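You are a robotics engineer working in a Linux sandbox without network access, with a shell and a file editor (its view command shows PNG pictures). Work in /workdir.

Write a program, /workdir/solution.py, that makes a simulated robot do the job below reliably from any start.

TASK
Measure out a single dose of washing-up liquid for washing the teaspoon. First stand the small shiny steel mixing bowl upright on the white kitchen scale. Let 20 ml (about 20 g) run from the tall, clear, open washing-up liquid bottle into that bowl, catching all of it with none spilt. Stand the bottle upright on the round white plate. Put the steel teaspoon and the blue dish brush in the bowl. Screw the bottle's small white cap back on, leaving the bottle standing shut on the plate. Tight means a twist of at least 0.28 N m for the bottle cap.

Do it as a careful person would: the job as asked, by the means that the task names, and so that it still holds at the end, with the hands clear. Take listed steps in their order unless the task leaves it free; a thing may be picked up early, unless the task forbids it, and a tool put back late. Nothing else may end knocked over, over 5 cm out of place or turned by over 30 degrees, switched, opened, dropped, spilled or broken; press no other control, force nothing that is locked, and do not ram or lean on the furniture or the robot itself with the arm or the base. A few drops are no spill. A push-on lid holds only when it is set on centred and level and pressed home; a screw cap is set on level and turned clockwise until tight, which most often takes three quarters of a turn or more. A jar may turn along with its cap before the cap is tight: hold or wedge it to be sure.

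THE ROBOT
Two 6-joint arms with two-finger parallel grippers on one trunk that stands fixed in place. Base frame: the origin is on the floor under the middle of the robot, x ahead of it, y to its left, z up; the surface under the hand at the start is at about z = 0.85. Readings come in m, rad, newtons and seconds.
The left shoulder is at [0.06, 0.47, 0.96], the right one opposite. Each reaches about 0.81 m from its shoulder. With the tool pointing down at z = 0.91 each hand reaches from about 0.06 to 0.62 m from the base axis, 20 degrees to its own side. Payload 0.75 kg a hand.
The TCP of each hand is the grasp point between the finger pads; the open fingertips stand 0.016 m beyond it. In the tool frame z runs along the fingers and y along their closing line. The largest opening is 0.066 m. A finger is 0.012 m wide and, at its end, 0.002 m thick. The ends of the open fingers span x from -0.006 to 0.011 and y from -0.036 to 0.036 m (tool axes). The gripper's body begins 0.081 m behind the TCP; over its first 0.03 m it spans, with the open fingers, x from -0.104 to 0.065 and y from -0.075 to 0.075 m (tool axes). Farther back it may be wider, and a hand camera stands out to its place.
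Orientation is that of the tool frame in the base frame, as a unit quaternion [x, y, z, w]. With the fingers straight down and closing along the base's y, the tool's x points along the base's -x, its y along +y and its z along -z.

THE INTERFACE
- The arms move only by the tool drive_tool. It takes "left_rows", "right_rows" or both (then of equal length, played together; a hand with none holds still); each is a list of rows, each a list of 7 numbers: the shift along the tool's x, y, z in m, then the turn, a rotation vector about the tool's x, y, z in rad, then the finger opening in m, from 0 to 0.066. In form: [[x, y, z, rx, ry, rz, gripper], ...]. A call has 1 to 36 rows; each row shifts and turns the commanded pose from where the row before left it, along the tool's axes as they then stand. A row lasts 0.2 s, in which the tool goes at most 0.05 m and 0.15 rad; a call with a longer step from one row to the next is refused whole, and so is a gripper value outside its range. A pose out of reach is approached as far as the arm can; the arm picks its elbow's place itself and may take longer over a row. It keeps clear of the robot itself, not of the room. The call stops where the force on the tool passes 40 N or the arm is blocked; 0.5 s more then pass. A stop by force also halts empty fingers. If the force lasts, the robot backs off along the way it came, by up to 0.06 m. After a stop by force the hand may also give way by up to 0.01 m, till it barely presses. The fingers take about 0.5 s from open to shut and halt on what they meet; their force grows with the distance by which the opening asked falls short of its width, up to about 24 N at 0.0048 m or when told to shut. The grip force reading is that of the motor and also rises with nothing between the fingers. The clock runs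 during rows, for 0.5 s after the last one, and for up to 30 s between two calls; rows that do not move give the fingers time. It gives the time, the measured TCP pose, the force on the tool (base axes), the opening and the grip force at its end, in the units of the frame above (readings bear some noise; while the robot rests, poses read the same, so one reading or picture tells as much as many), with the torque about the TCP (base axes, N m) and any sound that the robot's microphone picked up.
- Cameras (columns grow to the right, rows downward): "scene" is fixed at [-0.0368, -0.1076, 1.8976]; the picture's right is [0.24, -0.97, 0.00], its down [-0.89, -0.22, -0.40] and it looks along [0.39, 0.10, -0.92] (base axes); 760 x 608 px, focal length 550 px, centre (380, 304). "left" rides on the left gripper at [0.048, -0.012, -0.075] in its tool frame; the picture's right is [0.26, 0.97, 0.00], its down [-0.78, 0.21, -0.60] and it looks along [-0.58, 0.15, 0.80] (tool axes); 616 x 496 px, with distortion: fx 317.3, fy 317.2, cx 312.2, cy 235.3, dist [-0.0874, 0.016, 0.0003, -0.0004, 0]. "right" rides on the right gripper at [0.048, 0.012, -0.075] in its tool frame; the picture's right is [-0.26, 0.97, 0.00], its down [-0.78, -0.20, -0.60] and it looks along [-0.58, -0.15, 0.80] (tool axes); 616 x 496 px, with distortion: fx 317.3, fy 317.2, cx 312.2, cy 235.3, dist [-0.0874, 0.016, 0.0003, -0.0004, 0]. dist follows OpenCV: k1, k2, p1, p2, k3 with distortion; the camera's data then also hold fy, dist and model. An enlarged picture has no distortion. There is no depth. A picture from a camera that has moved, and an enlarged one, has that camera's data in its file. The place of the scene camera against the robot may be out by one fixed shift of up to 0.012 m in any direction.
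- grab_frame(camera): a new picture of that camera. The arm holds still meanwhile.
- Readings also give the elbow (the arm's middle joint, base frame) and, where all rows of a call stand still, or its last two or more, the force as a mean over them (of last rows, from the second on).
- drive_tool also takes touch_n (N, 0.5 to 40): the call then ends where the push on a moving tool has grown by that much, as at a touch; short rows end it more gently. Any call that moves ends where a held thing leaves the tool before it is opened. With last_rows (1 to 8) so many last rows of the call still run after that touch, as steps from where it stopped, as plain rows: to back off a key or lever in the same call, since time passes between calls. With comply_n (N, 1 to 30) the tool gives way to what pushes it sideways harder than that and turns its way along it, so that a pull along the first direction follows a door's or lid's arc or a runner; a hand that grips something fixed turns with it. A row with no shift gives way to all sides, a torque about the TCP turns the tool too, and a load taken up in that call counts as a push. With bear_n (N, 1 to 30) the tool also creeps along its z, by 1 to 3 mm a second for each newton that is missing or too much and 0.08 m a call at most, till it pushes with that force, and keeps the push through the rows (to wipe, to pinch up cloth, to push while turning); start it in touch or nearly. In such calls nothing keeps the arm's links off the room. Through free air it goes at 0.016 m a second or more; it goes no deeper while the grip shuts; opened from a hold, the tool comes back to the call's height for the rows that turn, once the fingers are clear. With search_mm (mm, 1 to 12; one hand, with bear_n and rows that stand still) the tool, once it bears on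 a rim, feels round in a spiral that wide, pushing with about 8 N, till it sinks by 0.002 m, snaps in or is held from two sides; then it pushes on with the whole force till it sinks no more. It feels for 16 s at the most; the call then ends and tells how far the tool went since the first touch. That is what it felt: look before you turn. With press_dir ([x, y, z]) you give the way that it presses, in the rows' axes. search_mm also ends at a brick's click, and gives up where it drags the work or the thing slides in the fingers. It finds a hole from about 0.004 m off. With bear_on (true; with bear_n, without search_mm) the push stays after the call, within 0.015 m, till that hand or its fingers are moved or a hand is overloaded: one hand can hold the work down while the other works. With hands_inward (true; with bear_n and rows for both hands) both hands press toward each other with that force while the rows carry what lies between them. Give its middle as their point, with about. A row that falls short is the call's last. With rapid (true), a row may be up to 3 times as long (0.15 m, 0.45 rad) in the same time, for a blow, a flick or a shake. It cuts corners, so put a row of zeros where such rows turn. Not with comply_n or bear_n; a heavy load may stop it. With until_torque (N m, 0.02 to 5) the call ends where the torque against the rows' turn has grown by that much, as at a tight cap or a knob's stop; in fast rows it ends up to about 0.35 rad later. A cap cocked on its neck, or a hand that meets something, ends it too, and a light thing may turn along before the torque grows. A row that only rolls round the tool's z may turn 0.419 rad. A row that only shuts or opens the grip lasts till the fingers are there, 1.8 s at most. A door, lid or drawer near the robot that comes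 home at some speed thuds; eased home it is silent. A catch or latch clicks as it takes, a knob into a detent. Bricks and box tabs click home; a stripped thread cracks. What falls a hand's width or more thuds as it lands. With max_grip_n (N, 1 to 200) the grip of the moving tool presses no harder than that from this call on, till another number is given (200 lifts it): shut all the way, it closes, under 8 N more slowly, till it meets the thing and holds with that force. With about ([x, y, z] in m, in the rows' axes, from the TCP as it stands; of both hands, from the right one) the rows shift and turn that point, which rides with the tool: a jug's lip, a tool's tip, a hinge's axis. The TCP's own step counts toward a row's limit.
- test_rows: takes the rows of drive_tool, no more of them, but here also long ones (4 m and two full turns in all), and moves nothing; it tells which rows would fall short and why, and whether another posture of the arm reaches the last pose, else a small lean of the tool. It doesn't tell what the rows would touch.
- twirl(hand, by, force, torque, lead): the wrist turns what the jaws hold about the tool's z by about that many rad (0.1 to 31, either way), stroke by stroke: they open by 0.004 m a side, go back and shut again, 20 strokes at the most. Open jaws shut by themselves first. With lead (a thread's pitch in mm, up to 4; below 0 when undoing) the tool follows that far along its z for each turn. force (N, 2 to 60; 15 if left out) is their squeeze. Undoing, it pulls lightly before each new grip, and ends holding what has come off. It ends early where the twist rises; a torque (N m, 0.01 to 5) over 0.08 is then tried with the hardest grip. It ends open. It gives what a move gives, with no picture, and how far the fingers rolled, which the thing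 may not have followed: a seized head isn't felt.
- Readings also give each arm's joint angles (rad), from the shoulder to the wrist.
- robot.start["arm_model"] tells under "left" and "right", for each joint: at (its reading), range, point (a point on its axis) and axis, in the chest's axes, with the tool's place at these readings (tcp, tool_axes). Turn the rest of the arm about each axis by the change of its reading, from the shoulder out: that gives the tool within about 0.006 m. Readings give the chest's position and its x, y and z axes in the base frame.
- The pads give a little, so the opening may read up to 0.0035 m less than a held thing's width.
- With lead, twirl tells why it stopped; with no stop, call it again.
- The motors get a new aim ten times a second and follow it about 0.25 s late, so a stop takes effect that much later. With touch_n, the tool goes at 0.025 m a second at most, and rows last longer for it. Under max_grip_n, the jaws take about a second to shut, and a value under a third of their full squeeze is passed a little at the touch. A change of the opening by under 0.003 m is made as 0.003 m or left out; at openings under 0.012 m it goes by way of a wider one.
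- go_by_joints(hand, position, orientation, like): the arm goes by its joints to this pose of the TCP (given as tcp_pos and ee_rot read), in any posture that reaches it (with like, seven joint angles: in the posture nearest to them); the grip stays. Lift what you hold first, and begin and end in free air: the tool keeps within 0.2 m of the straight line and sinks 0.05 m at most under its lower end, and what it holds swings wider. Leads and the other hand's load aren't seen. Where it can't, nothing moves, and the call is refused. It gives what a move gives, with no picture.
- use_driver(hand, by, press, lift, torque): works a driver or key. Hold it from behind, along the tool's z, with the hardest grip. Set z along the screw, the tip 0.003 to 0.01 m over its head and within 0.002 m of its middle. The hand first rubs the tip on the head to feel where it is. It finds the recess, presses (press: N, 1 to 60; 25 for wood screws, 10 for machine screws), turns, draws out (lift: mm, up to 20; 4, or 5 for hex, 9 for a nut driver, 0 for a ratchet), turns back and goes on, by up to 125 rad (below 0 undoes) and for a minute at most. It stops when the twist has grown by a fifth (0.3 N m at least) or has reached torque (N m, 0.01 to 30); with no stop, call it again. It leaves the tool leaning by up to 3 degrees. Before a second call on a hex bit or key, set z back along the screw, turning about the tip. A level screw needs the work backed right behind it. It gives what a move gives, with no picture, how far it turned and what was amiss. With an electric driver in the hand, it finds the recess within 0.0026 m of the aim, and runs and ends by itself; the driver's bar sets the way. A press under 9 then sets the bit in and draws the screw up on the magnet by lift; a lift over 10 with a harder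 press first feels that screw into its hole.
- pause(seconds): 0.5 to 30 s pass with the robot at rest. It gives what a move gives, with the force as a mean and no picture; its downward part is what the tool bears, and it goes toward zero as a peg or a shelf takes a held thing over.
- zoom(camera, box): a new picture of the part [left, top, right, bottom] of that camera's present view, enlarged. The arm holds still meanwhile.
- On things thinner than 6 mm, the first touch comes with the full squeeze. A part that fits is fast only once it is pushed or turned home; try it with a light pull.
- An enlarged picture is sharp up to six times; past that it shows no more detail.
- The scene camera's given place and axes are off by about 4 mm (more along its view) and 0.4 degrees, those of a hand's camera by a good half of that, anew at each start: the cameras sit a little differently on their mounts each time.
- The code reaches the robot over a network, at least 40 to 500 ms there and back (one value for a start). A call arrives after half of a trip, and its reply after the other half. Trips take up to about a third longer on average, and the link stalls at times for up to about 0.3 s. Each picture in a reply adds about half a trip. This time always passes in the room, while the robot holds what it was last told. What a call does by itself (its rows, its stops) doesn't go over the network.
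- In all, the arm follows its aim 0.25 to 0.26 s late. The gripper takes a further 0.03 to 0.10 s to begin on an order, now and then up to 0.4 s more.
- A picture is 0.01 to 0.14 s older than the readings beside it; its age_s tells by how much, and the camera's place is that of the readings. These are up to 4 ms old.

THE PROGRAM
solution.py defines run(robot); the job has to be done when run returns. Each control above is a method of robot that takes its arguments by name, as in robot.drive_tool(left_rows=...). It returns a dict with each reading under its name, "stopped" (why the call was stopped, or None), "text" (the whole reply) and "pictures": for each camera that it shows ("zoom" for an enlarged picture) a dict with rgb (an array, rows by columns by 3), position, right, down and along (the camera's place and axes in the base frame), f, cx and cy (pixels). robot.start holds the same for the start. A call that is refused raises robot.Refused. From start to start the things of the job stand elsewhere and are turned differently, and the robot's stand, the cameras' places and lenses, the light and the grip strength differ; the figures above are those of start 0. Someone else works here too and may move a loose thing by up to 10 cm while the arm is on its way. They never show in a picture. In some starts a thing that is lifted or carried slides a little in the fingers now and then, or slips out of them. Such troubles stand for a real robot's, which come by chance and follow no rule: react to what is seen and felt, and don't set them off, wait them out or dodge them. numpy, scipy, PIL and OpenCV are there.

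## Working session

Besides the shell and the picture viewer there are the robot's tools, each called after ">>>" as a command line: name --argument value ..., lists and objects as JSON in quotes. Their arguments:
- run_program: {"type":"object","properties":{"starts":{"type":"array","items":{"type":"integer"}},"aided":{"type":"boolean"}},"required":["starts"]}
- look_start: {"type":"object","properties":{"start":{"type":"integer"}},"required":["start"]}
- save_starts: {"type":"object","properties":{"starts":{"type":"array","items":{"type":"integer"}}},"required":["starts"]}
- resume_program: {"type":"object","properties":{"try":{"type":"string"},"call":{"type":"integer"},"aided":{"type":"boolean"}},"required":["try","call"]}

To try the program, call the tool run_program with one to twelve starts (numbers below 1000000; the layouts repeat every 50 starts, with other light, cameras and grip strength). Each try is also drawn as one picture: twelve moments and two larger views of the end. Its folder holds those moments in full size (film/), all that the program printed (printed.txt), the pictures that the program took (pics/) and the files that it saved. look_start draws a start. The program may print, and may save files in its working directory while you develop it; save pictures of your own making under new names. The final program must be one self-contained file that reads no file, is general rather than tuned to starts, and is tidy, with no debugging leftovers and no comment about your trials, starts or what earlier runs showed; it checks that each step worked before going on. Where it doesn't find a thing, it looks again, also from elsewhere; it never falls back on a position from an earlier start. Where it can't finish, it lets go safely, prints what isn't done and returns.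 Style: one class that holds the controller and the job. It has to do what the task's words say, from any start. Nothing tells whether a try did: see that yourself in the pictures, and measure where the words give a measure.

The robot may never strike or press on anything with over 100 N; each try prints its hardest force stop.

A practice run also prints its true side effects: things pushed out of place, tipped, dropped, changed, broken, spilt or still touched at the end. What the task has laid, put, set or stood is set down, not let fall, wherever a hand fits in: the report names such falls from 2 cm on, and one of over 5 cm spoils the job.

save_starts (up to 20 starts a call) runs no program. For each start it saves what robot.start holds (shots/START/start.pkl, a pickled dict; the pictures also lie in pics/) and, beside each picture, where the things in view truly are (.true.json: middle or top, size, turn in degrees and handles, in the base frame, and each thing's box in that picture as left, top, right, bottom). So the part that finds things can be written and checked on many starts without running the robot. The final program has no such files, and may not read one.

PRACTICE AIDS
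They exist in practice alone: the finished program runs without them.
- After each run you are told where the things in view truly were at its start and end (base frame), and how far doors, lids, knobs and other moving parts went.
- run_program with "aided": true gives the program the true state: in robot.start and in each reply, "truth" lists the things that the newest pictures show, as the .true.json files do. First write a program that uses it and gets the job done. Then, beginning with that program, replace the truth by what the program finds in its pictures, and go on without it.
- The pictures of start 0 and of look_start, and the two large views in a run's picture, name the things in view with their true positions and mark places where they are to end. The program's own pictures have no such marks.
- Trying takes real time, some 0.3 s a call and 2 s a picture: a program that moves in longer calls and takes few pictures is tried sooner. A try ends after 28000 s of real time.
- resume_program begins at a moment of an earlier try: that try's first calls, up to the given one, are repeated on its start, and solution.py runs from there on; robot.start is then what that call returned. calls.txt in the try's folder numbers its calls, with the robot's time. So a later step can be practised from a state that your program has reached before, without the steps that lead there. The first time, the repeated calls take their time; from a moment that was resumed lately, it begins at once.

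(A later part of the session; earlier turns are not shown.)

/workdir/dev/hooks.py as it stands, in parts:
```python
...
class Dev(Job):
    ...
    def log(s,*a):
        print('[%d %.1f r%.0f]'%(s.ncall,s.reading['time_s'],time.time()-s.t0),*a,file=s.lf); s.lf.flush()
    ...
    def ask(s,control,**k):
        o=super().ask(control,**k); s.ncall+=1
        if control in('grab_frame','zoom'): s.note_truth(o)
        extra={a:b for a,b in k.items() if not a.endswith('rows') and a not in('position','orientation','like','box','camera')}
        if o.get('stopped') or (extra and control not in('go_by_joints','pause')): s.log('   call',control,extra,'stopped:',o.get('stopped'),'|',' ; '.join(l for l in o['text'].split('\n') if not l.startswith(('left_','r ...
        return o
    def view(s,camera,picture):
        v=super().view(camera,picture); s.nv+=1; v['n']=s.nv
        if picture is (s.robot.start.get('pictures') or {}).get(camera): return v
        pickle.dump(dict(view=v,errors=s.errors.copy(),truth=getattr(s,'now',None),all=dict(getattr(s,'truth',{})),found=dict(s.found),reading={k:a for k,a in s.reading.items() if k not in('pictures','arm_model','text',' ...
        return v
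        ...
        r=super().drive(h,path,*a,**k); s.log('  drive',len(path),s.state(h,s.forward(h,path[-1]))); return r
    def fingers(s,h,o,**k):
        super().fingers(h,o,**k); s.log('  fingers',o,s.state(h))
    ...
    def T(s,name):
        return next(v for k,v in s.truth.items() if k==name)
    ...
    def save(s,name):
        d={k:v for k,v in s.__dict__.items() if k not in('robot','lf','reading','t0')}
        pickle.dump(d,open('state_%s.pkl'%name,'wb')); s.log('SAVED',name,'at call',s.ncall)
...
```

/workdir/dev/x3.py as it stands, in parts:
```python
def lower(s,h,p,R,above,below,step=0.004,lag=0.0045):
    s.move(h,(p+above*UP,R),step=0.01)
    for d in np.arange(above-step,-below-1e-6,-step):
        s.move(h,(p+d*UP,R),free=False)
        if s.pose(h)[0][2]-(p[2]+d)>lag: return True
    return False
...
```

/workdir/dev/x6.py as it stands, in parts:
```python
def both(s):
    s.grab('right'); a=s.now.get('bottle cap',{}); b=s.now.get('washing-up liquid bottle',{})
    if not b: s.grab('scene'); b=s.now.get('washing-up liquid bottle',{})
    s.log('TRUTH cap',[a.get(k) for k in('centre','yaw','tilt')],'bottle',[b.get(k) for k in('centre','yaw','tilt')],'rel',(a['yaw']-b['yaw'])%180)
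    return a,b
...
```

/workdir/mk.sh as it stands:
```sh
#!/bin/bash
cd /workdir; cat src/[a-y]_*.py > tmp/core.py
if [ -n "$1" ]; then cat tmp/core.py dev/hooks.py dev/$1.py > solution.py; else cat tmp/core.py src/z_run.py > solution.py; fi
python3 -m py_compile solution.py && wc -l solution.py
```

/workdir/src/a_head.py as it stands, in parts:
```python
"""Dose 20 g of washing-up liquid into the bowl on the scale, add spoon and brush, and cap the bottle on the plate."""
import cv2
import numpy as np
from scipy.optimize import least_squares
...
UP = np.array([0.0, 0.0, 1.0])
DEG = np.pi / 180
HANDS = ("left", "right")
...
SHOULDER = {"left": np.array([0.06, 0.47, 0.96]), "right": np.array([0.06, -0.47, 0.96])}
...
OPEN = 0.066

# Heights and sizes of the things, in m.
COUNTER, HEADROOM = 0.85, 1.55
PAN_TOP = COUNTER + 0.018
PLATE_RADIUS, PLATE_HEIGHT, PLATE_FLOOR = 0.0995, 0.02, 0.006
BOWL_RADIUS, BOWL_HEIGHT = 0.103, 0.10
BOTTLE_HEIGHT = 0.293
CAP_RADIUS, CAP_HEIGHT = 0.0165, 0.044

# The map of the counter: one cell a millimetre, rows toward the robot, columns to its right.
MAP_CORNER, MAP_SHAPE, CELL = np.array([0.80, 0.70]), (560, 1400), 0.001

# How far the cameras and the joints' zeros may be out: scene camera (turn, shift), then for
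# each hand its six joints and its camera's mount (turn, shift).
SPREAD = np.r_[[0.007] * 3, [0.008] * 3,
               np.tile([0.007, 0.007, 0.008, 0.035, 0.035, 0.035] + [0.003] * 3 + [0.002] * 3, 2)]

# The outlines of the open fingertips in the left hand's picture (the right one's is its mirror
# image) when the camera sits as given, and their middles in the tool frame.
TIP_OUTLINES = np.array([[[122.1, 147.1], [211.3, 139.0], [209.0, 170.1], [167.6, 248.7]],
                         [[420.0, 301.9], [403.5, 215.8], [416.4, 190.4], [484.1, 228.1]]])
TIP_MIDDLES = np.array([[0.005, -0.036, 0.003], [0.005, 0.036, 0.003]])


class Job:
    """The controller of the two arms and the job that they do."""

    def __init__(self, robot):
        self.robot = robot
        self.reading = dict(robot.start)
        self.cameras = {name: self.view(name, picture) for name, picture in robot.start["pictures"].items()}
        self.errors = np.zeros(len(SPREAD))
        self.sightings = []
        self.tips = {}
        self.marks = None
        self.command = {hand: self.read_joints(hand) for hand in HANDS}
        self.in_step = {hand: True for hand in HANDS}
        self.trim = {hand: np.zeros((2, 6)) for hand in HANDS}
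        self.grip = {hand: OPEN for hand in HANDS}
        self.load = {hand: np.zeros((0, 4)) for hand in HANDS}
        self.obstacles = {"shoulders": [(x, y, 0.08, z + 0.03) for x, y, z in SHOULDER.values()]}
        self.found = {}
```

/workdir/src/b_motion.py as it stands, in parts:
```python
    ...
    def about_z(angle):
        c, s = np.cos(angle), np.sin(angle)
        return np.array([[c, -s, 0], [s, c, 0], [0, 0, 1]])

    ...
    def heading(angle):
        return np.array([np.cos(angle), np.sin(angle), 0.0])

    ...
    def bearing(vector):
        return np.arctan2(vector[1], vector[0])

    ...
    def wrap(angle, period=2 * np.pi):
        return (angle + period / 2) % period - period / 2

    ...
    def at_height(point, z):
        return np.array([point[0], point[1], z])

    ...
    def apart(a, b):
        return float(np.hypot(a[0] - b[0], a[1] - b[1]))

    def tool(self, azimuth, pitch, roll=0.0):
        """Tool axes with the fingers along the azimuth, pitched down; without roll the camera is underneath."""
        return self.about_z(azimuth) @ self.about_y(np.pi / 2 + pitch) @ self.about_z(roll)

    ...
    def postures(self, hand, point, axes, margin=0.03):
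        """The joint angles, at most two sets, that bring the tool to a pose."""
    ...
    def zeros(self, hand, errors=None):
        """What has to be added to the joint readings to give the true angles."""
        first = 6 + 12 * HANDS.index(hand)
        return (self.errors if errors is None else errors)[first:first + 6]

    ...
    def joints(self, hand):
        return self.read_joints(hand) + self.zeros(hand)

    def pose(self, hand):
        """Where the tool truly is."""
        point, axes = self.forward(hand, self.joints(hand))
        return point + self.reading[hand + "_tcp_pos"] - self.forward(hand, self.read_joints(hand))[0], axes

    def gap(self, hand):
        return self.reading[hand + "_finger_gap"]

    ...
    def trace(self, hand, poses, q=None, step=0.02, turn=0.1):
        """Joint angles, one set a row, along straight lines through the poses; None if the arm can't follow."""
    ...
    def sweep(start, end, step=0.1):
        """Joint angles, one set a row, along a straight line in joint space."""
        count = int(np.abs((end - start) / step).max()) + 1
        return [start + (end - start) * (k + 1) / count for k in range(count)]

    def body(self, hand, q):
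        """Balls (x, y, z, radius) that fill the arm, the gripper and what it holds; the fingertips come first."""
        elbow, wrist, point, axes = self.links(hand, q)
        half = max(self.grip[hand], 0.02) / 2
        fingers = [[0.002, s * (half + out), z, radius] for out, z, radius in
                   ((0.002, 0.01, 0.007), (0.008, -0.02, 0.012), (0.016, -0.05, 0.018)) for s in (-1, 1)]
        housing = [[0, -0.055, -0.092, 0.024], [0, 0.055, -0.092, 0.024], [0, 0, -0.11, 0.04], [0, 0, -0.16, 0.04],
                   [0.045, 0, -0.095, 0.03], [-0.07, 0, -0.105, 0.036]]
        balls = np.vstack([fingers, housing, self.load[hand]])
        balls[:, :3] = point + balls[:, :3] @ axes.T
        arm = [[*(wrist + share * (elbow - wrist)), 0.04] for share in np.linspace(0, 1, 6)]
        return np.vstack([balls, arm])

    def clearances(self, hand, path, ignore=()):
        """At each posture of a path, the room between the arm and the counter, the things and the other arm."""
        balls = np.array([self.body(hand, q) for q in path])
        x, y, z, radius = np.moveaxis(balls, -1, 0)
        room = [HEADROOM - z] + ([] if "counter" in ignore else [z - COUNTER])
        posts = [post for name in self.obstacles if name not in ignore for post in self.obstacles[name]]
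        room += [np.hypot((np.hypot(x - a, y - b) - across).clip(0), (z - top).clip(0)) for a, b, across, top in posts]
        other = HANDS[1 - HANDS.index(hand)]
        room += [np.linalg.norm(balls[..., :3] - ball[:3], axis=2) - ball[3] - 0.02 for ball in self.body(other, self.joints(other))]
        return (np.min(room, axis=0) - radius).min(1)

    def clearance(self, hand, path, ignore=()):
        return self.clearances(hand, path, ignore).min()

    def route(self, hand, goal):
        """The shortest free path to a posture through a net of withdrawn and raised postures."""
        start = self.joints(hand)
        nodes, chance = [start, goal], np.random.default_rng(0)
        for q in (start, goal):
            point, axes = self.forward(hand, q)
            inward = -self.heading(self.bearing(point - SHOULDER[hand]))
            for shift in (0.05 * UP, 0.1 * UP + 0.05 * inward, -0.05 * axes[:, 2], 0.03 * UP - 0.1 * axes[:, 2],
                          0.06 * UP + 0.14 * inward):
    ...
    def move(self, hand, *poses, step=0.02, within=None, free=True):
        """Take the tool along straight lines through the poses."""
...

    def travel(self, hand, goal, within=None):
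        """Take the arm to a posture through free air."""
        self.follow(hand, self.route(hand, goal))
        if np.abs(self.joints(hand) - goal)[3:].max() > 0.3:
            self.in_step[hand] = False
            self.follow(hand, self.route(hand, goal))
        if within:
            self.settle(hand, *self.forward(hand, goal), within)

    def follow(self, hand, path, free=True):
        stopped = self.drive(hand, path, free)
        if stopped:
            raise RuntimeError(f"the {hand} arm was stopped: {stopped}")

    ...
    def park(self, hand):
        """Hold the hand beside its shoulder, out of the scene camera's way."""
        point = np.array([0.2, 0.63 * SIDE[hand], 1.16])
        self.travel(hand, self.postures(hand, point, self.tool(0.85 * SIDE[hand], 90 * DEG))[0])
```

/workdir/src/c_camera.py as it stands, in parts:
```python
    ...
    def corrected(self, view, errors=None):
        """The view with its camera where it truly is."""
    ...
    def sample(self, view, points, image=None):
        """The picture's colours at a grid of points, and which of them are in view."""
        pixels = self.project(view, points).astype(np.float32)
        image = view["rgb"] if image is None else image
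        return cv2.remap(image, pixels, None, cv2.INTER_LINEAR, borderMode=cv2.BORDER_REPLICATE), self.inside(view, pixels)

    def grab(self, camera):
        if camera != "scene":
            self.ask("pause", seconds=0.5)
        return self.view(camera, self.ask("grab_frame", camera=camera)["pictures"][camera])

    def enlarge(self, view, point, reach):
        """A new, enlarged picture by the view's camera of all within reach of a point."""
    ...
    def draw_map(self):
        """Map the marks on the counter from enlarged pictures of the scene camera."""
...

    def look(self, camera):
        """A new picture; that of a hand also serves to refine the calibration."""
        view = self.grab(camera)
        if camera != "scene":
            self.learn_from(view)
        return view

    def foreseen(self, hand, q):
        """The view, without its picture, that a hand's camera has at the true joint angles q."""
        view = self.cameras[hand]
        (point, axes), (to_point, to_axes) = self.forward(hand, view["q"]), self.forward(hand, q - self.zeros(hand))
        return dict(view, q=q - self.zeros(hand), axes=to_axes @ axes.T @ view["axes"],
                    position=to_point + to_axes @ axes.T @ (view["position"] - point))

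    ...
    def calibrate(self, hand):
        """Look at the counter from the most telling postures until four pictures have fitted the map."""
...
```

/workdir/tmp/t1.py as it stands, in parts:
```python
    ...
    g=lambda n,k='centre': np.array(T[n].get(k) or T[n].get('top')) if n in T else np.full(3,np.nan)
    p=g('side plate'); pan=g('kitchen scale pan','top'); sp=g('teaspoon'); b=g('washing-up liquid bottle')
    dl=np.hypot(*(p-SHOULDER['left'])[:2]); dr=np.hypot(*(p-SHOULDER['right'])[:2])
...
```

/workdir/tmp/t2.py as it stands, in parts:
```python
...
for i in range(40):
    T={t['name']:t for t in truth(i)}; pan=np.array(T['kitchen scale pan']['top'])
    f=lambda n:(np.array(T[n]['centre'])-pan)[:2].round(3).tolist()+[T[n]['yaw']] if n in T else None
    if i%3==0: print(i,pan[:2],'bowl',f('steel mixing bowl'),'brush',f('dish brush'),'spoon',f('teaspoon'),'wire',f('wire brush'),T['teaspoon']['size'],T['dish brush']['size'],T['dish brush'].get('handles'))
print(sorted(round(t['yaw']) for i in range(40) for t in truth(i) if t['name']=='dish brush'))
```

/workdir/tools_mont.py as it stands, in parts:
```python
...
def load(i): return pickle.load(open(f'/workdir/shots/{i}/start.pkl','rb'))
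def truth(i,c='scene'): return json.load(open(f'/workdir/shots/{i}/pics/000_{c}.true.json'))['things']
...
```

```bash
cd /workdir && python3 - <<'E'
import re
p='src/a_head.py'; t=open(p).read()
a=t.index('# Heights and sizes'); b=t.index('# The map of the counter')
t=t[:a]+'''# Heights and sizes of the things, in m.
COUNTER, HEADROOM = 0.85, 1.55
PAN_HEIGHT, DISPLAY = 0.018, np.array([-0.104, 0.0, 0.018])
PLATE_RADIUS, PLATE_HEIGHT, PLATE_FLOOR = 0.0995, 0.02, 0.006
BOWL_RADIUS, BOWL_HEIGHT = 0.103, 0.10
BOWL_INSIDE = np.array([[0.0, 0.044, 0.066, 0.082, 0.092, 0.098, 0.105], [0.002, 0.003, 0.016, 0.036, 0.06, 0.1, 0.1]])
BOTTLE_HEIGHT = 0.293
CAP_RADIUS, CAP_HEIGHT, CAP_DEPTH = 0.0165, 0.044, 0.017
DOSE, TIGHT = 20, 0.28

# Balls (x, y, z, radius) that fill each thing, in its own frame: on what it stands, x along its length.
BALLS = {
    "scale": [[x, y, -0.042, 0.06] for x in (-0.07, 0.034) for y in (-0.028, 0.028)],
    "plate": [[0, 0, -0.08, 0.1]],
    "bowl": [[across * np.cos(a), across * np.sin(a), z, radius] for across, z, radius, count in
             ((0.1, 0.096, 0.004, 36), (0.088, 0.05, 0.008, 18), (0.062, 0.016, 0.008, 12))
             for a in np.arange(count) * 2 * np.pi / count],
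    "bottle": [[x, 0, z, 0.023] for x in (-0.02, 0.02) for z in np.arange(0.023, 0.23, 0.033)]
              + [[0, 0, 0.245, 0.025], [0, 0, 0.278, 0.015]],
    "cap": [[0, 0, 0.017, 0.017], [0, 0, 0.033, 0.011]],
    "spoon": [[-0.067, 0, 0.004, 0.004], [-0.035, 0, 0.008, 0.004], [0, 0, 0.011, 0.003], [0.047, -0.006, 0.008, 0.008],
              [0.047, 0.006, 0.008, 0.008], [0.066, 0, 0.008, 0.004]],
    "brush": [[x, 0, 0.021 + 0.11 * x, 0.01] for x in np.arange(-0.115, 0.08, 0.0125)]
              + [[0.1 + x, y, z, 0.008] for x, y in ((0.017, 0), (0, 0.017), (0, -0.017), (-0.017, 0)) for z in (0.008, 0.031)],
}

# The back and the right end of the counter are taken up: posts (x, y, radius, height), seen from the scale.
TAKEN = ([(0.265, y, 0.1, 0.095) for y in np.arange(-0.6, 0.7, 0.1)] + [(0.45, y, 0.13, 0.35) for y in np.arange(-0.9, 0.8, 0.15)]
         + [(0.06, -0.7, 0.07, 0.1), (0.06, -0.82, 0.07, 0.1), (0.26, -0.75, 0.12, 0.28), (0.3, 0.52, 0.15, 0.18)])
FRONT_EDGE, FREE_DEPTH = -0.268, 0.06

# The digits 0 to 9 of the scale's display: how much ink lies in each of 8 by 5 cells.
DIGITS = np.array([list(map(int, digit)) for digit in (
    "1797167276940589404994049850586828517961", "1692087920329200292002920019201394388877",
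    "2798277287310670039302950295007833498877", "1798277286210660178101585110498727828972",
    "0059001990055911819154191967984449300191", "5889476210752208999443068000498627738971",
    "0698258264841109799397068850495827717971", "7789944367001930057001930049100670007600",
    "2798277176850663878158376940498606838982", "1797177286940588506949879011485628528971")]) / 9

'''+t[b:]
t=t.replace('''        self.found = {}
''','''        self.found = {}
        self.held = {}
        self.empty_weight = None
        self.plate_home = None
        self.cap_on = self.cap_tight = False
''')
open(p,'w').write(t)

p='src/b_motion.py'; t=open(p).read()
a=t.index('    def clearances('); b=t.index('    def clearance(')
t=t[:a]+'''    def clearances(self, hand, path, touch=()):
        """At each posture of a path, the room between the arm and the counter, the things and the other arm.

        The fingertips and what they hold may touch the things named."""
        balls = np.array([self.body(hand, q) for q in path])
        x, y, z, radius = np.moveaxis(balls, -1, 0)
        rooms = {"counter": z - COUNTER, "ceiling": HEADROOM - z}
        for name, posts in self.obstacles.items():
            a, b, across, top = np.transpose(posts)[:, :, None, None]
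            rooms[name] = np.sqrt((np.sqrt((x - a) ** 2 + (y - b) ** 2) - across).clip(0) ** 2 + (z - top).clip(0) ** 2).min(0)
        other = HANDS[1 - HANDS.index(hand)]
        for k, ball in enumerate(self.body(other, self.joints(other))):
            rooms[k] = np.linalg.norm(balls[..., :3] - ball[:3], axis=2) - ball[3] - 0.02
        for name in set(touch) & set(rooms):
            rooms[name][:, :2 + len(self.load[hand])] = np.inf
        return (np.min(list(rooms.values()), axis=0) - radius).min(1)

'''+t[b:]
t=t.replace('''    def clearance(self, hand, path, ignore=()):
        return self.clearances(hand, path, ignore).min()
''','''    def clearance(self, hand, path, touch=()):
        return self.clearances(hand, path, touch).min()

    def choose(self, hand, options, touch=(), suits=None, from_here=False):
        """The best of the options (cost, poses) that the arm can follow: the posture to begin in, and the poses."""
        here, best = self.joints(hand), (np.inf, None, None)
        for cost, poses in sorted(options, key=lambda option: option[0]):
            if cost >= best[0]:
                break
            for q in [here] if from_here else filter(suits, self.postures(hand, *poses[0]) if suits else []) or []:
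                pass
        return best[1:]
''')
a=t.index('            for q in [here] if from_here'); b=t.index('    def route(')
t=t[:a]+'''            for q in [here] if from_here else self.postures(hand, *poses[0]):
                path = self.trace(hand, poses, q, 0.03, 0.2) if suits is None or suits(q) else None
                if path is None:
                    continue
                room = self.clearance(hand, path, touch)
                slack, elbow = min(self.slack(hand, step) for step in path), min(step[2] for step in path)
                total = (cost + 60 * max(0.018 - room, 0) + 4 * max(0.15 - slack, 0) + 2 * max(0.65 - elbow, 0)
                         + 0.03 * np.abs(q - here).max())
                if room > 0.002 and elbow > 0.4 and total < best[0]:
                    best = total, q, poses
        if best[1] is None:
            raise OutOfReach(f"the {hand} arm has no way to do it")
        return best[1:]

'''+t[b:]
t=t.replace('''what it holds; the fingertips come first."""''','''what it holds, which comes first, with the fingertips."""''')
t=t.replace('np.vstack([fingers, housing, self.load[hand]])','np.vstack([self.load[hand], fingers, housing])')
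t=t.replace('''    def travel(self''','''    def lower(self, hand, point, axes, above, below, step=0.004):
        """Let the tool down in steps, from above a point to below it, until something bears it."""
        self.move(hand, (point + above * UP, axes), step=0.012, within=0.002)
        for height in np.arange(above - step, -below - 1e-6, -step):
            self.move(hand, (point + height * UP, axes), free=False)
            if self.pose(hand)[0][2] - point[2] - height > step + 0.0005:
                return

    def travel(self''')
open(p,'w').write(t)

p='src/c_camera.py'; t=open(p).read()
a=t.index('    def look(self'); b=t.index('    def foreseen')
t=t[:a]+t[b:]
open(p,'w').write(t)
E
sed -i 's/raise OutOfReach(/raise RuntimeError(/' src/b_motion.py
cat > src/d_finding.py <<'E'

    # ------------------------------------------------------------------ finding the things

    def floor(self, name, point):
        """The height on which a thing stands at a point."""
        for thing, under, reach, height in (("bowl", "scale", 0.08, PAN_HEIGHT), ("bottle", "plate", 0.06, PLATE_FLOOR)):
            if name == thing and under in self.found and self.apart(point, self.found[under]) < reach:
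                return COUNTER + height
        return COUNTER

    def spot(self, place, offset):
        """A point given in the frame of a thing at a place (x, y, z, turn)."""
        return place[:3] + np.asarray(offset) @ self.about_z(place[3]).T

    def note(self, name, place):
        balls = np.array(BALLS[name])
        x, y, z = self.spot(place, balls[:, :3]).T
        self.found[name], self.obstacles[name] = place, np.c_[x, y, balls[:, 3], z + balls[:, 3]]
        if name == "bottle" and self.cap_on:
            self.note("cap", place + [0, 0, BOTTLE_HEIGHT - CAP_DEPTH, 0])
        return place

    def find(self, name):
        """Look for a thing with the scene camera."""
        whole = self.grab("scene")
        rough = self.search(name, whole)
        middle, reach = FRAMES[name]
        place = self.locate(name, self.enlarge(whole, rough[:3] + middle * UP, reach), rough)
        if place is None:
            raise RuntimeError(f"the {name} isn't to be seen")
        return self.note(name, place)

    def find_again(self, name, camera):
        """Make sure with a camera that a thing is where it was, and look for it anew if it isn't."""
        view = self.grab(camera)
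        if camera == "scene":
            view = self.enlarge(view, self.found[name][:3] + FRAMES[name][0] * UP, FRAMES[name][1])
        place = self.locate(name, view, self.found[name])
        return self.find(name) if place is None else self.note(name, place)

    def read_display(self, view):
        """The number on the scale's display in an enlarged picture, or None."""
        rows, columns = np.mgrid[-130:130, -220:220] * 0.0002
        points = self.spot(self.found["scale"], DISPLAY + np.stack([-rows, -columns, 0 * rows], -1))
        grey = self.sample(self.corrected(view), points)[0].mean(-1)
        _, labels, boxes, _ = cv2.connectedComponentsWithStats((grey < 0.42 * np.median(grey)).astype(np.uint8))
        number = ""
        for label in np.argsort(boxes[:, 0]):
            x, y, width, height, _ = boxes[label]
            if 50 < height < 85 and 30 < width < 65 and abs(y + height / 2 - 130) < 60:
                ink = cv2.resize(np.float32(labels[y:y + height, x:x + width] == label), (5, 8), interpolation=cv2.INTER_AREA)
                misfits = np.sqrt(((DIGITS - ink.ravel()) ** 2).mean(1))
                number += str(misfits.argmin()) if misfits.min() < 0.2 else "?"
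        return int(number[:-1]) if number[:-1].isdigit() else None

    def weigh(self, view):
        """What the scale shows once it has come to rest, read with the camera of a view."""
        last = None
        for _ in range(12):
            weight = self.read_display(self.enlarge(view, self.spot(self.found["scale"], DISPLAY), 0.04))
            if weight is not None and weight == last:
                return weight
            last = weight
            self.ask("pause", seconds=0.6)
        raise RuntimeError("the scale can't be read")
E
cat > src/e_handling.py <<'E'

    # ------------------------------------------------------------------ taking and putting

    def tip_depth(self, axes, opening):
        """How far the lowest corner of the fingertips lies under the TCP."""
        corners = np.array([[x, side * (opening / 2 + 0.002), 0.016] for x in (-0.006, 0.011) for side in (-1, 1)])
        return -(corners @ axes[2]).min()

    def reach_for(self, hand, name, grips, opening, suits=None):
        """Bring the open hand before a thing and make sure of its place from there. Gives the grip's poses."""
        self.grip[hand] = opening
        for _ in range(4):
            planned = self.found[name]
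            q, poses = self.choose(hand, grips(planned), (name, "counter"), suits)
            self.travel(hand, q)
            seen = self.find_again(name, hand)
            turned = self.wrap(seen[3] - planned[3], PERIODS[name])
            if self.apart(seen, planned) < 0.008 and abs(turned) < 0.12:
                turn = self.about_z(turned)
                return [(seen[:3] + turn @ (point - planned[:3]), turn @ axes) for point, axes in poses]
        raise RuntimeError(f"the {name} doesn't stay where it is seen")

    def check_grip(self, hand, name, least, most):
        if not least < self.gap(hand) < most:
            raise RuntimeError(f"the {name} isn't held")

    def lift(self, hand, name, height, least, most):
        """Shut the fingers on a thing and raise it."""
        point, axes = self.pose(hand)
        self.fingers(hand, 0)
        self.check_grip(hand, name, least, most)
        place, balls = self.found[name], np.array(BALLS[name])
        self.held[hand] = name, axes.T @ (place[:3] - point), axes.T @ self.about_z(place[3])
        self.load[hand] = np.c_[(self.spot(place, balls[:, :3]) - point) @ axes, balls[:, 3]]
        del self.obstacles[name]
        self.move(hand, (point + height * UP, axes), step=0.012, free=False)
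        self.check_grip(hand, name, least, most)

    def holding_at(self, hand, point, yaw):
        """The tool's pose that has the held thing standing at a point, turned by yaw."""
        _, offset, turn = self.held[hand]
        axes = self.about_z(yaw) @ turn.T
        return point - axes @ offset, axes

    def let_go(self, hand, opening):
        """Open the fingers, and note where that leaves the held thing."""
        name, offset, turn = self.held.pop(hand)
        point, axes = self.pose(hand)
        self.load[hand] = np.zeros((0, 4))
        self.fingers(hand, opening)
        point = point + axes @ offset
        self.note(name, np.r_[point[:2], self.floor(name, point), self.bearing(axes @ turn[:, 0])])

    def withdraw(self, hand, *shifts):
        """Take the open hand away by the first of the shifts that is free."""
        point, axes = self.pose(hand)
        options = [(0.2 * k, [(point + shift, axes)]) for k, shift in enumerate(shifts)]
        self.move(hand, *self.choose(hand, options, [*self.found, "counter"], from_here=True)[1], step=0.012, free=False)
E
cat > src/f_job.py <<'E'

    # ------------------------------------------------------------------ the steps of the job

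    def survey(self):
        """Find the things and calibrate the cameras and the arms."""
        for name in ("scale", "plate", "bottle", "bowl"):
            self.find(name)
        self.obstacles["rest"] = [(*self.spot(self.found["scale"], [x, y, 0])[:2], radius, COUNTER + height)
                                  for x, y, radius, height in TAKEN]
        for hand in HANDS:
            self.park(hand)
        self.draw_map()
        for hand in HANDS:
            self.calibrate(hand)
            self.park(hand)
        for name in BALLS:
            self.find(name)

    def stand_bowl(self):
        """Take the bowl by its rim and stand it on the scale."""
        def grips(bowl):
            toward = self.bearing(SHOULDER["left"] - bowl[:3])
            for swing, roll in itertools.product(np.arange(-60, 61, 15) * DEG, (-90 * DEG, 90 * DEG)):
                axes = self.tool(toward + swing + np.pi, 78 * DEG, roll)
                point = bowl[:3] + 0.099 * self.heading(toward + swing) + 0.09 * UP
                yield 0.3 * abs(swing), [(point - 0.06 * axes[:, 2], axes), (point, axes)]

        def settings():
            for aside, yaw in itertools.product((0, 0.008, 0.016, 0.022), np.arange(-60, 61, 15) * DEG):
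                point, axes = self.holding_at("left", self.spot(self.found["scale"], [0, aside, PAN_HEIGHT]), self.found["bowl"][3] + yaw)
                yield 25 * aside + 0.2 * abs(yaw), [(point + 0.04 * UP, axes), (point, axes)]

        if self.find("bowl")[2] == COUNTER:
            self.move("left", *self.reach_for("left", "bowl", grips, 0.05), step=0.012, within=0.002)
            self.lift("left", "bowl", 0.06, 0.003, 0.016)
            over, (point, axes) = self.choose("left", settings(), ["scale"], from_here=True)[1]
            self.move("left", over, step=0.015)
            self.check_grip("left", "bowl", 0.003, 0.016)
            self.lower("left", point, axes, 0.009, 0.001, 0.003)
            self.let_go("left", 0.045)
            self.withdraw("left", -0.06 * axes[:, 2])
            self.park("left")
        if self.apart(self.find("bowl"), self.found["scale"]) > 0.032:
            raise RuntimeError("the bowl isn't on the scale")

    def work_place(self):
        """The nearest place for the plate at which the left hand reaches the bottle and the right one its neck."""
        plate, scale = self.found["plate"][:3], self.found["scale"]
        places = [plate + [x, y, 0] for x in np.arange(-0.2, 0.051, 0.005) for y in np.arange(-0.1, 0.3, 0.005)]
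        return min(places, key=lambda place: self.apart(place, plate) + 10 * (
            max(self.apart(place, SHOULDER["left"]) - 0.795, 0) + max(self.apart(place, SHOULDER["right"]) - 0.41, 0)
            + max(scale[0] + FRONT_EDGE + 0.05 - place[0], 0)))

    def cap_grips(self, cap, pitches=(90,)):
        toward = self.bearing(cap[:3] - SHOULDER["right"])
        for pitch, swing in itertools.product(pitches, np.array([0, -20, 20, -45, 45, -90, 90]) * DEG):
            axes = self.tool(toward + swing, pitch * DEG)
            point = cap[:3] + (0.003 + self.tip_depth(axes, 0.033)) * UP
            point -= (point[2] - cap[2] - 0.014) * np.tan((90 - pitch) * DEG) * self.heading(toward + swing)
            yield 0.02 * (90 - pitch) + 0.2 * abs(swing), [(point + 0.055 * UP, axes), (point, axes)]

    def lay_cap_ready(self):
        """Move the cap to where the right hand can take it from above once the bottle stands on the plate."""
        plate, work, scale = self.find("plate")[:3], self.work_place(), self.found["scale"]
        away = self.heading(self.bearing(plate - work)) * (0.2 if self.apart(plate, work) > 0.005 else 0)
        lane = np.linspace(work, plate + away, 12)

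        def handy(point):
            swing = self.wrap(self.bearing(point - SHOULDER["right"]) - self.bearing(work - SHOULDER["right"]))
            return (0.3 < self.apart(point, SHOULDER["right"]) < 0.54 and swing < -0.33
                    and min(self.apart(point, other) for other in lane) > 0.135)

        def settings():
            cap = self.found["cap"]
            for x, y in itertools.product(np.arange(FRONT_EDGE + 0.06, FREE_DEPTH, 0.02), np.arange(-0.85, -0.25, 0.02)):
                target = self.spot(scale, [x, y, 0])
                if handy(target) and all(self.apart(target, post) > post[2] + 0.08 for post in self.obstacles["rest"]):
                    swing = self.bearing(target - SHOULDER["right"]) - self.bearing(cap[:3] - SHOULDER["right"])
                    point, axes = self.holding_at("right", target, cap[3] + swing)
                    yield 5 * self.apart(target, cap), [(point + 0.05 * UP, axes), (point, axes)]

        if handy(self.find("cap")[:3]):
            return
        grips = self.reach_for("right", "cap", lambda cap: self.cap_grips(cap, (90, 80, 70, 60, 50)), OPEN)
        self.move("right", *grips, step=0.012, within=0.0015)
        self.lift("right", "cap", 0.05, 0.026, 0.036)
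        over, (point, axes) = self.choose("right", settings(), ["counter"], from_here=True)[1]
        self.move("right", over)
        self.check_grip("right", "cap", 0.026, 0.036)
        self.lower("right", point, axes, 0.006, 0.002, 0.002)
        self.let_go("right", OPEN)
        self.withdraw("right", 0.055 * UP)
        self.find_again("cap", "right")
        self.park("right")

    def body_grips(self, bottle):
        for azimuth, height in itertools.product(bottle[3] + np.array([0, np.pi]), (0.15, 0.165)):
            axes = self.tool(azimuth, 0)
            point = bottle[:3] + height * UP + 0.004 * axes[:, 2]
            yield 20 * (height - 0.15), [(point - 0.095 * axes[:, 2], axes), (point, axes), (point + 0.06 * UP, axes)]

    def turn_bottle(self, yaw):
        """Turn the standing bottle by its neck until its length lies along yaw."""
        def grips(bottle):
            neck, angle = bottle[:3] + (BOTTLE_HEIGHT - 0.009) * UP, self.wrap(yaw - bottle[3], np.pi)
            toward = self.bearing(neck - SHOULDER["right"])
            for swing in np.arange(-40, 41, 10) * DEG:
                first, last = (self.tool(toward + swing + share * angle, 0) for share in (-0.5, 0.5))
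                yield 0.3 * abs(swing), [(neck - 0.07 * first[:, 2], first), (neck, first), (neck, last), (neck - 0.07 * last[:, 2], last)]

        ready, first, last, clear = self.reach_for("right", "bottle", grips, OPEN, lambda q: q[4] < 0)
        self.move("right", ready, first, step=0.012, within=0.0015)
        self.fingers("right", 0)
        self.check_grip("right", "bottle", 0.018, 0.036)
        self.move("right", last, step=0.006, free=False)
        self.fingers("right", OPEN)
        self.note("bottle", np.r_[self.found["bottle"][:3], yaw])
        self.move("right", clear, step=0.012, free=False)
        self.park("right")
        self.find("bottle")

    def take_bottle(self):
        """Take the bottle across its narrow side, having turned it first if that can't be reached."""
        def roll_free(q):
            return q[4] < 0

        for _ in range(3):
            bottle = self.find("bottle")
            try:
                ready, grip, _ = self.reach_for("right", "bottle", self.body_grips, OPEN, roll_free)
            except RuntimeError:
                self.turn_bottle(self.bearing(self.found["bottle"][:3] - SHOULDER["right"]))
                continue
            self.move("right", ready, grip, step=0.012, within=0.002)
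            return self.lift("right", "bottle", 0.06, 0.032, 0.047)
        raise RuntimeError("the bottle can't be taken")

    def watch_scale(self):
        """Point the left hand's camera at the display."""
        def stations():
            for side in (38, 25, 50, 10):
                toward = self.found["scale"][3] - side * DEG
                point = self.spot(self.found["scale"], DISPLAY) - 0.164 * self.heading(toward) + 0.16 * UP
                yield 0.01 * abs(side - 38), [(point, self.tool(toward, 80 * DEG))]

        self.grip["left"] = OPEN
        self.travel("left", self.choose("left", stations())[0])
        return self.grab("left")

    def dose(self):
        """Tip the bottle over the bowl in short dips, each a little further, until the scale shows the dose."""
        def pourings(bowl):
            length = BOTTLE_HEIGHT + self.held["right"][1][0] * -1
            for azimuth in np.arange(-10, 61, 5) * DEG:
                point = bowl[:3] - (length + 0.025) * self.heading(azimuth + np.pi / 2) + 0.185 * UP
                poses = [(point + 0.01 * UP, self.tool(azimuth, 0))] + [(point, self.tool(azimuth, 0, -tilt * DEG)) for tilt in (70, 118)]
                yield abs(azimuth - 15 * DEG), poses

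        if "right" not in self.held:
            self.take_bottle()
        upright, tipped, _ = self.choose("right", pourings(self.find_again("bowl", "scene")), from_here=True)[1]
        view = self.watch_scale()
        if self.empty_weight is None:
            self.empty_weight = self.weigh(view)
        self.move("right", upright, step=0.015)
        self.move("right", tipped, within=0.003)
        tilt, poured, level = 78 * DEG, self.weigh(view) - self.empty_weight, self.joints("right")[5] + 70 * DEG
        while poured < DOSE and tilt < 117 * DEG:
            self.check_grip("right", "bottle", 0.032, 0.047)
            dip, rest = (np.r_[self.joints("right")[:5], level - angle] for angle in (tilt, tilt - 4 * DEG))
            self.follow("right", self.sweep(self.joints("right"), dip, 0.08) + [dip] * 5 + [rest] * 3, free=False)
            gained = self.weigh(view) - self.empty_weight - poured
            poured += gained
            wanted = np.clip((DOSE - poured) / 2.5, 0.8, 4)
            tilt += DEG * (0.4 * (wanted ** 0.67 - max(gained, 0) ** 0.67) + 0.06 * gained)
            self.dosed(tilt, gained, poured)
        self.move("right", tipped, free=False)
        self.ask("pause", seconds=1.5)
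        self.move("right", upright, free=False)
        poured = self.weigh(view) - self.empty_weight
        self.park("left")
        if poured < DOSE - 1:
            raise RuntimeError(f"only {poured} g ran from the bottle")

    def stand_bottle(self):
        """Stand the bottle in the middle of the plate, its length toward the left arm as far as that goes."""
        def settings(plate):
            wanted = self.bearing(self.work_place() - SHOULDER["left"])
            for yaw in np.arange(-180, 180, 5) * DEG:
                point, axes = self.holding_at("right", plate[:3] + PLATE_FLOOR * UP, yaw)
                yield 2 * abs(self.wrap(yaw - wanted, np.pi)), [(point + 0.06 * UP, axes), (point, axes)]

        if self.find("bottle")[2] == COUNTER if "right" not in self.held else False:
            self.take_bottle()
        if "right" in self.held:
            for _ in range(4):
                planned = self.found["plate"]
                over, (point, axes) = self.choose("right", settings(planned), ["plate", "counter"], from_here=True)[1]
                self.move("right", over, step=0.015)
                if self.apart(self.find_again("plate", "scene"), planned) < 0.008:
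                    break
            self.check_grip("right", "bottle", 0.032, 0.047)
            self.lower("right", point, axes, 0.012, 0.016)
            self.let_go("right", OPEN)
            self.withdraw("right", -0.085 * axes[:, 2], 0.17 * UP)
            self.park("right")
        if self.apart(self.find("bottle"), self.find("plate")) > 0.025:
            raise RuntimeError("the bottle isn't on the plate")

    def layings(self, bowl):
        """Ways to lay what the left hand holds in the bowl; the deeper it lies, the better."""
        name, offset, turn = self.held["left"]
        balls, toward = self.load["left"], self.bearing(bowl[:3] - SHOULDER["left"])
        chance = np.random.default_rng(0)
        for swing, pitch, roll, x, y, extra in chance.uniform([-1.2, 0.7, -3, -0.06, -0.06, -0.03], [1.2, 1.57, 3, 0.06, 0.06, 0.03], (12000, 6)):
            axes = self.tool(toward + swing, pitch, roll)
            middles = balls[:, :3] @ axes.T + [x, y, 0]
            across = np.hypot(middles[:, 0], middles[:, 1]) + 0.7 * balls[:, 3]
            z = (np.interp(across, *BOWL_INSIDE) + 0.7 * balls[:, 3] - middles[:, 2])[across < 0.125].max() + 0.004 + max(extra, 0)
            sticking_out = middles[across > BOWL_RADIUS]
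            if across[-1] < 0.09 and not (sticking_out[:, 0] < 0.02).any():
                point = bowl[:3] + [x, y, z]
                yield 60 * (z + middles[:, 2].mean()), [(point + 0.07 * UP, axes), (point, axes)]

    def put_in_bowl(self, name, along, above, opening, least, most):
        """Take the spoon or the brush by its handle and lay it in the bowl."""
        def grips(thing):
            for end, lean, cant in itertools.product((0, np.pi), np.arange(-30, 31, 10) * DEG, np.arange(-24, 25, 6) * DEG):
                axes = self.tool(thing[3] + end, np.pi / 2 - lean) @ self.turn([cant, 0, 0])
                tips = self.spot(thing, [along, 0, 0.008])
                point = self.at_height(tips - 0.008 * axes[:, 2] - 0.002 * axes[:, 0], COUNTER + above + self.tip_depth(axes, opening))
                yield abs(lean) + 3 * abs(cant), [(point + 0.055 * UP, axes), (point, axes)]

        self.find(name)
        ready, (point, axes) = self.reach_for("left", name, grips, OPEN)
        self.grip["left"] = opening
        self.move("left", ready, (point + 0.008 * UP, axes), step=0.012)
        self.lower("left", point, axes, 0.006, 0.0005, 0.002)
        self.lift("left", name, 0.06, least, most)
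        for _ in range(4):
            planned = self.found["bowl"]
            q, (over, laid) = self.choose("left", self.layings(planned), ["bowl"])
            self.travel("left", q)
            if self.apart(self.find_again("bowl", "left"), planned) < 0.006:
                break
        self.check_grip("left", name, least, most)
        self.move("left", over, laid, step=0.01, within=0.003)
        balls = self.body("left", self.joints("left"))[:len(self.load["left"])]
        self.let_go("left", self.gap("left") + 0.016)
        del self.obstacles[name]
        self.withdraw("left", 0.07 * UP, -0.07 * laid[1][:, 2])
        self.obstacles[name] = [(x, y, radius + 0.03, z + radius + 0.01) for x, y, z, radius in balls]
        self.park("left")

    def slide_plate(self, target):
        """Push the plate, with the bottle on it, to a place with the two fingertips of the right hand."""
        def pushes(plate):
            toward = self.bearing(target - plate[:3])
            for pitch, roll in itertools.product((75, 68, 60, 52), (0, np.pi)):
                axes = self.tool(toward, pitch * DEG, roll)
                behind = (0.006 + self.tip_depth(axes, OPEN)) * UP - (0.102 + 0.01 * np.cos(pitch * DEG)) * self.heading(toward)
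                start = plate[:3] + behind - 0.015 * self.heading(toward)
                yield 0.02 * (75 - pitch), [(start + 0.05 * UP, axes), (start, axes), (plate[:3] + behind, axes)]

        *approach, (point, axes) = self.reach_for("right", "plate", pushes, OPEN)
        way = target - self.found["plate"][:3]
        self.move("right", *approach, step=0.012, within=0.003)
        self.move("right", (point + way, axes), step=0.005, free=False)
        for name in ("plate", "bottle"):
            self.note(name, self.found[name] + [*way, 0])
        back = -0.02 * self.heading(self.bearing(way))
        self.move("right", (point + way + back, axes), (point + way + back + 0.05 * UP, axes), step=0.012)
        self.park("right")
        if self.apart(self.find("plate"), self.find("bottle")) > 0.03:
            raise RuntimeError("the bottle has left the middle of the plate")

    def bring_plate_near(self):
        """Bring the bottle on its plate within reach of both hands, its length toward the left one."""
        self.find("plate")
        if self.plate_home is None:
            self.plate_home = self.found["plate"][:3]
        for _ in range(3):
            if self.apart(self.work_place(), self.found["plate"]) < 0.008:
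                break
            self.slide_plate(self.work_place())
        for _ in range(2):
            bottle = self.find("bottle")
            wanted = self.bearing(bottle[:3] - SHOULDER["left"])
            if abs(self.wrap(bottle[3] - wanted, np.pi)) < 24 * DEG:
                break
            self.turn_bottle(wanted)

    def steady_bottle(self):
        """Hold the standing bottle with the left hand."""
        def grips(bottle):
            toward = self.bearing(bottle[:3] - SHOULDER["left"])
            askew = self.wrap(bottle[3] - toward, np.pi)
            for share, short in itertools.product((1, 0.75, 0.5, 0.25), (0, 0.005, 0.01, 0.015)):
                axes = self.tool(toward + share * askew, 0)
                point = bottle[:3] + 0.125 * UP - short * axes[:, 2]
                yield 3 * (1 - share) * abs(askew) + 30 * short, [(point - 0.085 * axes[:, 2], axes), (point, axes)]

        self.move("left", *self.reach_for("left", "bottle", grips, OPEN, lambda q: abs(q[3]) < 1.7), step=0.008)
        self.fingers("left", 0)
        self.check_grip("left", "bottle", 0.032, 0.047)

    def set_cap_on(self):
        """Fetch the cap and let it down over the neck."""
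        self.move("right", *self.reach_for("right", "cap", self.cap_grips, OPEN), step=0.012, within=0.001)
        self.lift("right", "cap", 0.05, 0.026, 0.036)
        mouth = self.found["bottle"][:3] + BOTTLE_HEIGHT * UP
        axes = self.tool(self.bearing(mouth - SHOULDER["right"]), np.pi / 2, -2.85)
        beside = mouth + 0.018 * UP - axes @ (self.held["right"][1] + [0.03, 0, 0])
        self.travel("right", self.choose("right", [(0, [(beside, axes)])], ["bottle"])[0])
        mouth, offset = self.find_mouth(mouth), self.find_held_cap()
        point = mouth - axes @ offset
        self.move("right", (point + 0.014 * UP, axes), step=0.01)
        self.move("right", (point + 0.005 * UP, axes), step=0.005, within=0.0007)
        self.lower("right", point - CAP_DEPTH * UP, axes, CAP_DEPTH + 0.002, 0.009, 0.003)
        if self.pose("right")[0][2] > point[2] - CAP_DEPTH + 0.006:
            self.move("right", (point + 0.014 * UP, axes), step=0.006, free=False)
            raise RuntimeError("the cap doesn't go over the neck")
        self.cap_on = True

    def tighten_cap(self):
        """Turn the cap clockwise until the twist is well past tight or the fingers slip on it."""
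        twists, step = [], 0.3
        while self.joints("right")[5] < 2.7:
            q = self.joints("right")
            self.follow("right", self.sweep(q, q + [0, 0, 0, 0, 0, step], 0.1), free=False)
            twists.append(self.reading["right_ft_torque"][2])
            twist = np.array(twists) - np.median(twists[:6])
            self.twisted(twist)
            if twist[-1] > 0.08:
                step = 0.07
            if twist[-1] > TIGHT + 0.09 or (twist.max() > 0.15 and twist.argmax() < len(twist) - 2):
                break
        self.cap_tight = twist.max() > TIGHT + 0.02

    def shut_bottle(self):
        self.bring_plate_near()
        self.steady_bottle()
        self.set_cap_on()
        self.tighten_cap()
        self.held.pop("right")
        self.load["right"] = np.zeros((0, 4))
        self.fingers("right", OPEN)
        self.note("bottle", self.found["bottle"])
        axes = self.pose("right")[1]
        self.withdraw("right", 0.045 * UP, 0.02 * UP + 0.05 * axes[:, 0], 0.02 * UP - 0.05 * axes[:, 0])
        self.park("right")
        self.fingers("left", OPEN)
        self.withdraw("left", -0.085 * self.pose("left")[1][:, 2])
        self.park("left")
        self.find("bottle")

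    def return_plate(self):
        for _ in range(3):
            if self.apart(self.find("plate"), self.plate_home) < 0.02:
                return
            self.slide_plate(self.plate_home)
        raise RuntimeError("the plate isn't back in its place")
E
python3 - <<'E'
p='/workdir/src/a_head.py'; t=open(p).read()
t=t.replace('import cv2\n','import itertools\n\nimport cv2\n',1)
t=t.replace('# The back and the right end','''# For each thing: the height of its middle and how far around it a picture has to reach; after what turn it looks the same.
FRAMES = {"scale": (0.018, 0.17), "plate": (0.02, 0.135), "bowl": (0.1, 0.14), "bottle": (0.16, 0.14), "cap": (0.02, 0.05),
          "spoon": (0.008, 0.1), "brush": (0.02, 0.16)}
PERIODS = {"scale": 2 * np.pi, "plate": 1e-9, "bowl": 1e-9, "bottle": np.pi, "cap": 1e-9, "spoon": 2 * np.pi, "brush": 2 * np.pi}

# The back and the right end''')
open(p,'w').write(t)
E
cat >> dev/hooks.py <<'E'
NAMES={'scale':'kitchen scale pan','plate':'side plate','bowl':'steel mixing bowl','bottle':'washing-up liquid bottle','cap':'bottle cap','spoon':'teaspoon','brush':'dish brush'}
def true_place(s,name):
    t=s.truth.get(NAMES[name])
    if t is None and name=='cap': return true_place(s,'scale')+[0,-0.3,0,0]
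    c=t.get('centre') or t['top']
    return np.r_[c[:2],s.floor(name,c),0 if name in('scale','plate','bowl','cap') else t['yaw']*DEG]
def case(s,kind,name,view,near,got=None):
    with open('cases.pkl','ab') as f: pickle.dump(dict(kind=kind,name=name,file=view['file'],near=near,truth=s.truth.get(NAMES.get(name)),fresh=NAMES.get(name) in s.now,true=true_place(s,name) if name in NAMES else None,held=dict(s.held),got=got),f)
class Truth(Dev):
    def search(s,name,view):
        case(s,'search',name,view,None); return true_place(s,name)
    def locate(s,name,view,near):
        case(s,'locate',name,view,near); p=true_place(s,name)
        if s.apart(p,near)>0.015: s.log('MOVED',name,near,p); return None
        return p
    def find_mouth(s,mouth):
        v=s.grab('right'); z=s.enlarge(v,mouth,0.03); case(s,'mouth','bottle',v,mouth); case(s,'mouthzoom','bottle',z,mouth)
        s.grab('scene'); return np.r_[true_place(s,'bottle')[:2],mouth[2]]
    def find_held_cap(s):
        v=s.grab('right'); case(s,'heldcap','cap',v,None); p,R=s.pose('right'); o=R.T@(np.array(s.truth['bottle cap']['centre'])-0.022*UP-p); s.log('held cap',o,s.held['right'][1]); return np.r_[o[:2],s.held['right'][1][2]]
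def tell(s,*names):
    s.grab('scene'); s.log('TRUTH',[(n,[s.now.get(NAMES[n],{}).get(k) for k in('centre','yaw','tilt')]) for n in names])
Dev.dosed=lambda s,tilt,gained,poured: s.log('DOSE next %.2f gained %s poured %s'%(tilt/DEG,gained,poured),'q6 %.4f'%s.joints('right')[5])
def twisted(s,tw):
    s.log('TWIST %.3f left %.3f'%(tw[-1],s.reading['left_ft_torque'][2]))
    if tw[-1]>0.06: s.grab('right'); a=s.now.get('bottle cap',{}); b=s.now.get(NAMES['bottle'],{}); s.log('   cap',[a.get(k) for k in('centre','yaw','tilt')],'bottle',[b.get(k) for k in('centre','yaw','tilt')])
Dev.twisted=twisted
def steps(s):
    return [('survey',s.survey),('bowl',s.stand_bowl),('stage',s.lay_cap_ready),('dose',s.dose),('stand',s.stand_bottle),('spoon',lambda:s.put_in_bowl('spoon',-0.012,0.001,0.026,0.001,0.014)),('brush',lambda:s.put_in_bowl('brush',-0.01,0.007,0.045,0.008,0.028)),('shut',s.shut_bottle),('back',s.return_plate)]
def play(s,first=None,skip=(),last=None):
    import traceback
    L=steps(s); names=[n for n,_ in L]
    for n,f in L[names.index(first) if first else 0:]:
        if n in skip: continue
        s.log('==== STEP',n)
        try: f()
        except Exception as e:
            s.log('FAILED',n,traceback.format_exc()); print('failed in',n,repr(e)[:120]); return
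        s.save(n)
        if n==last: break
    print('done')
E
python3 - <<'E'
p='/workdir/dev/hooks.py'; t=open(p).read()
t=t.replace("s.nv+=1; v['n']=s.nv","s.nv+=1; v['n']=s.nv; v['file']='v%03d_%s.pkl'%(s.ncall,camera)")
t=t.replace("    def fingers(s,h,o,**k):","""    def choose(s,h,options,*a,**k):
        t=time.time(); options=list(options)
        try: q,poses=super().choose(h,options,*a,**k)
        except RuntimeError: s.log('  choose NONE of',len(options),'%.1fs'%(time.time()-t)); raise
        s.log('  choose cost %.2f best %.2f'%(next(c for c,p in options if p is poses),min(c for c,p in options)),len(options),'q',q.round(2),'room %.3f'%s.clearance(h,s.trace(h,poses,q),a[0] if a else ()),'%.1fs'%(time.time()-t)); return q,poses
    def fingers(s,h,o,**k):""")
open(p,'w').write(t)
E
cat > dev/x7.py <<'E'
def run(robot):
    play(Truth(robot))
E
./mk.sh x7
```

```text
1282 solution.py
```

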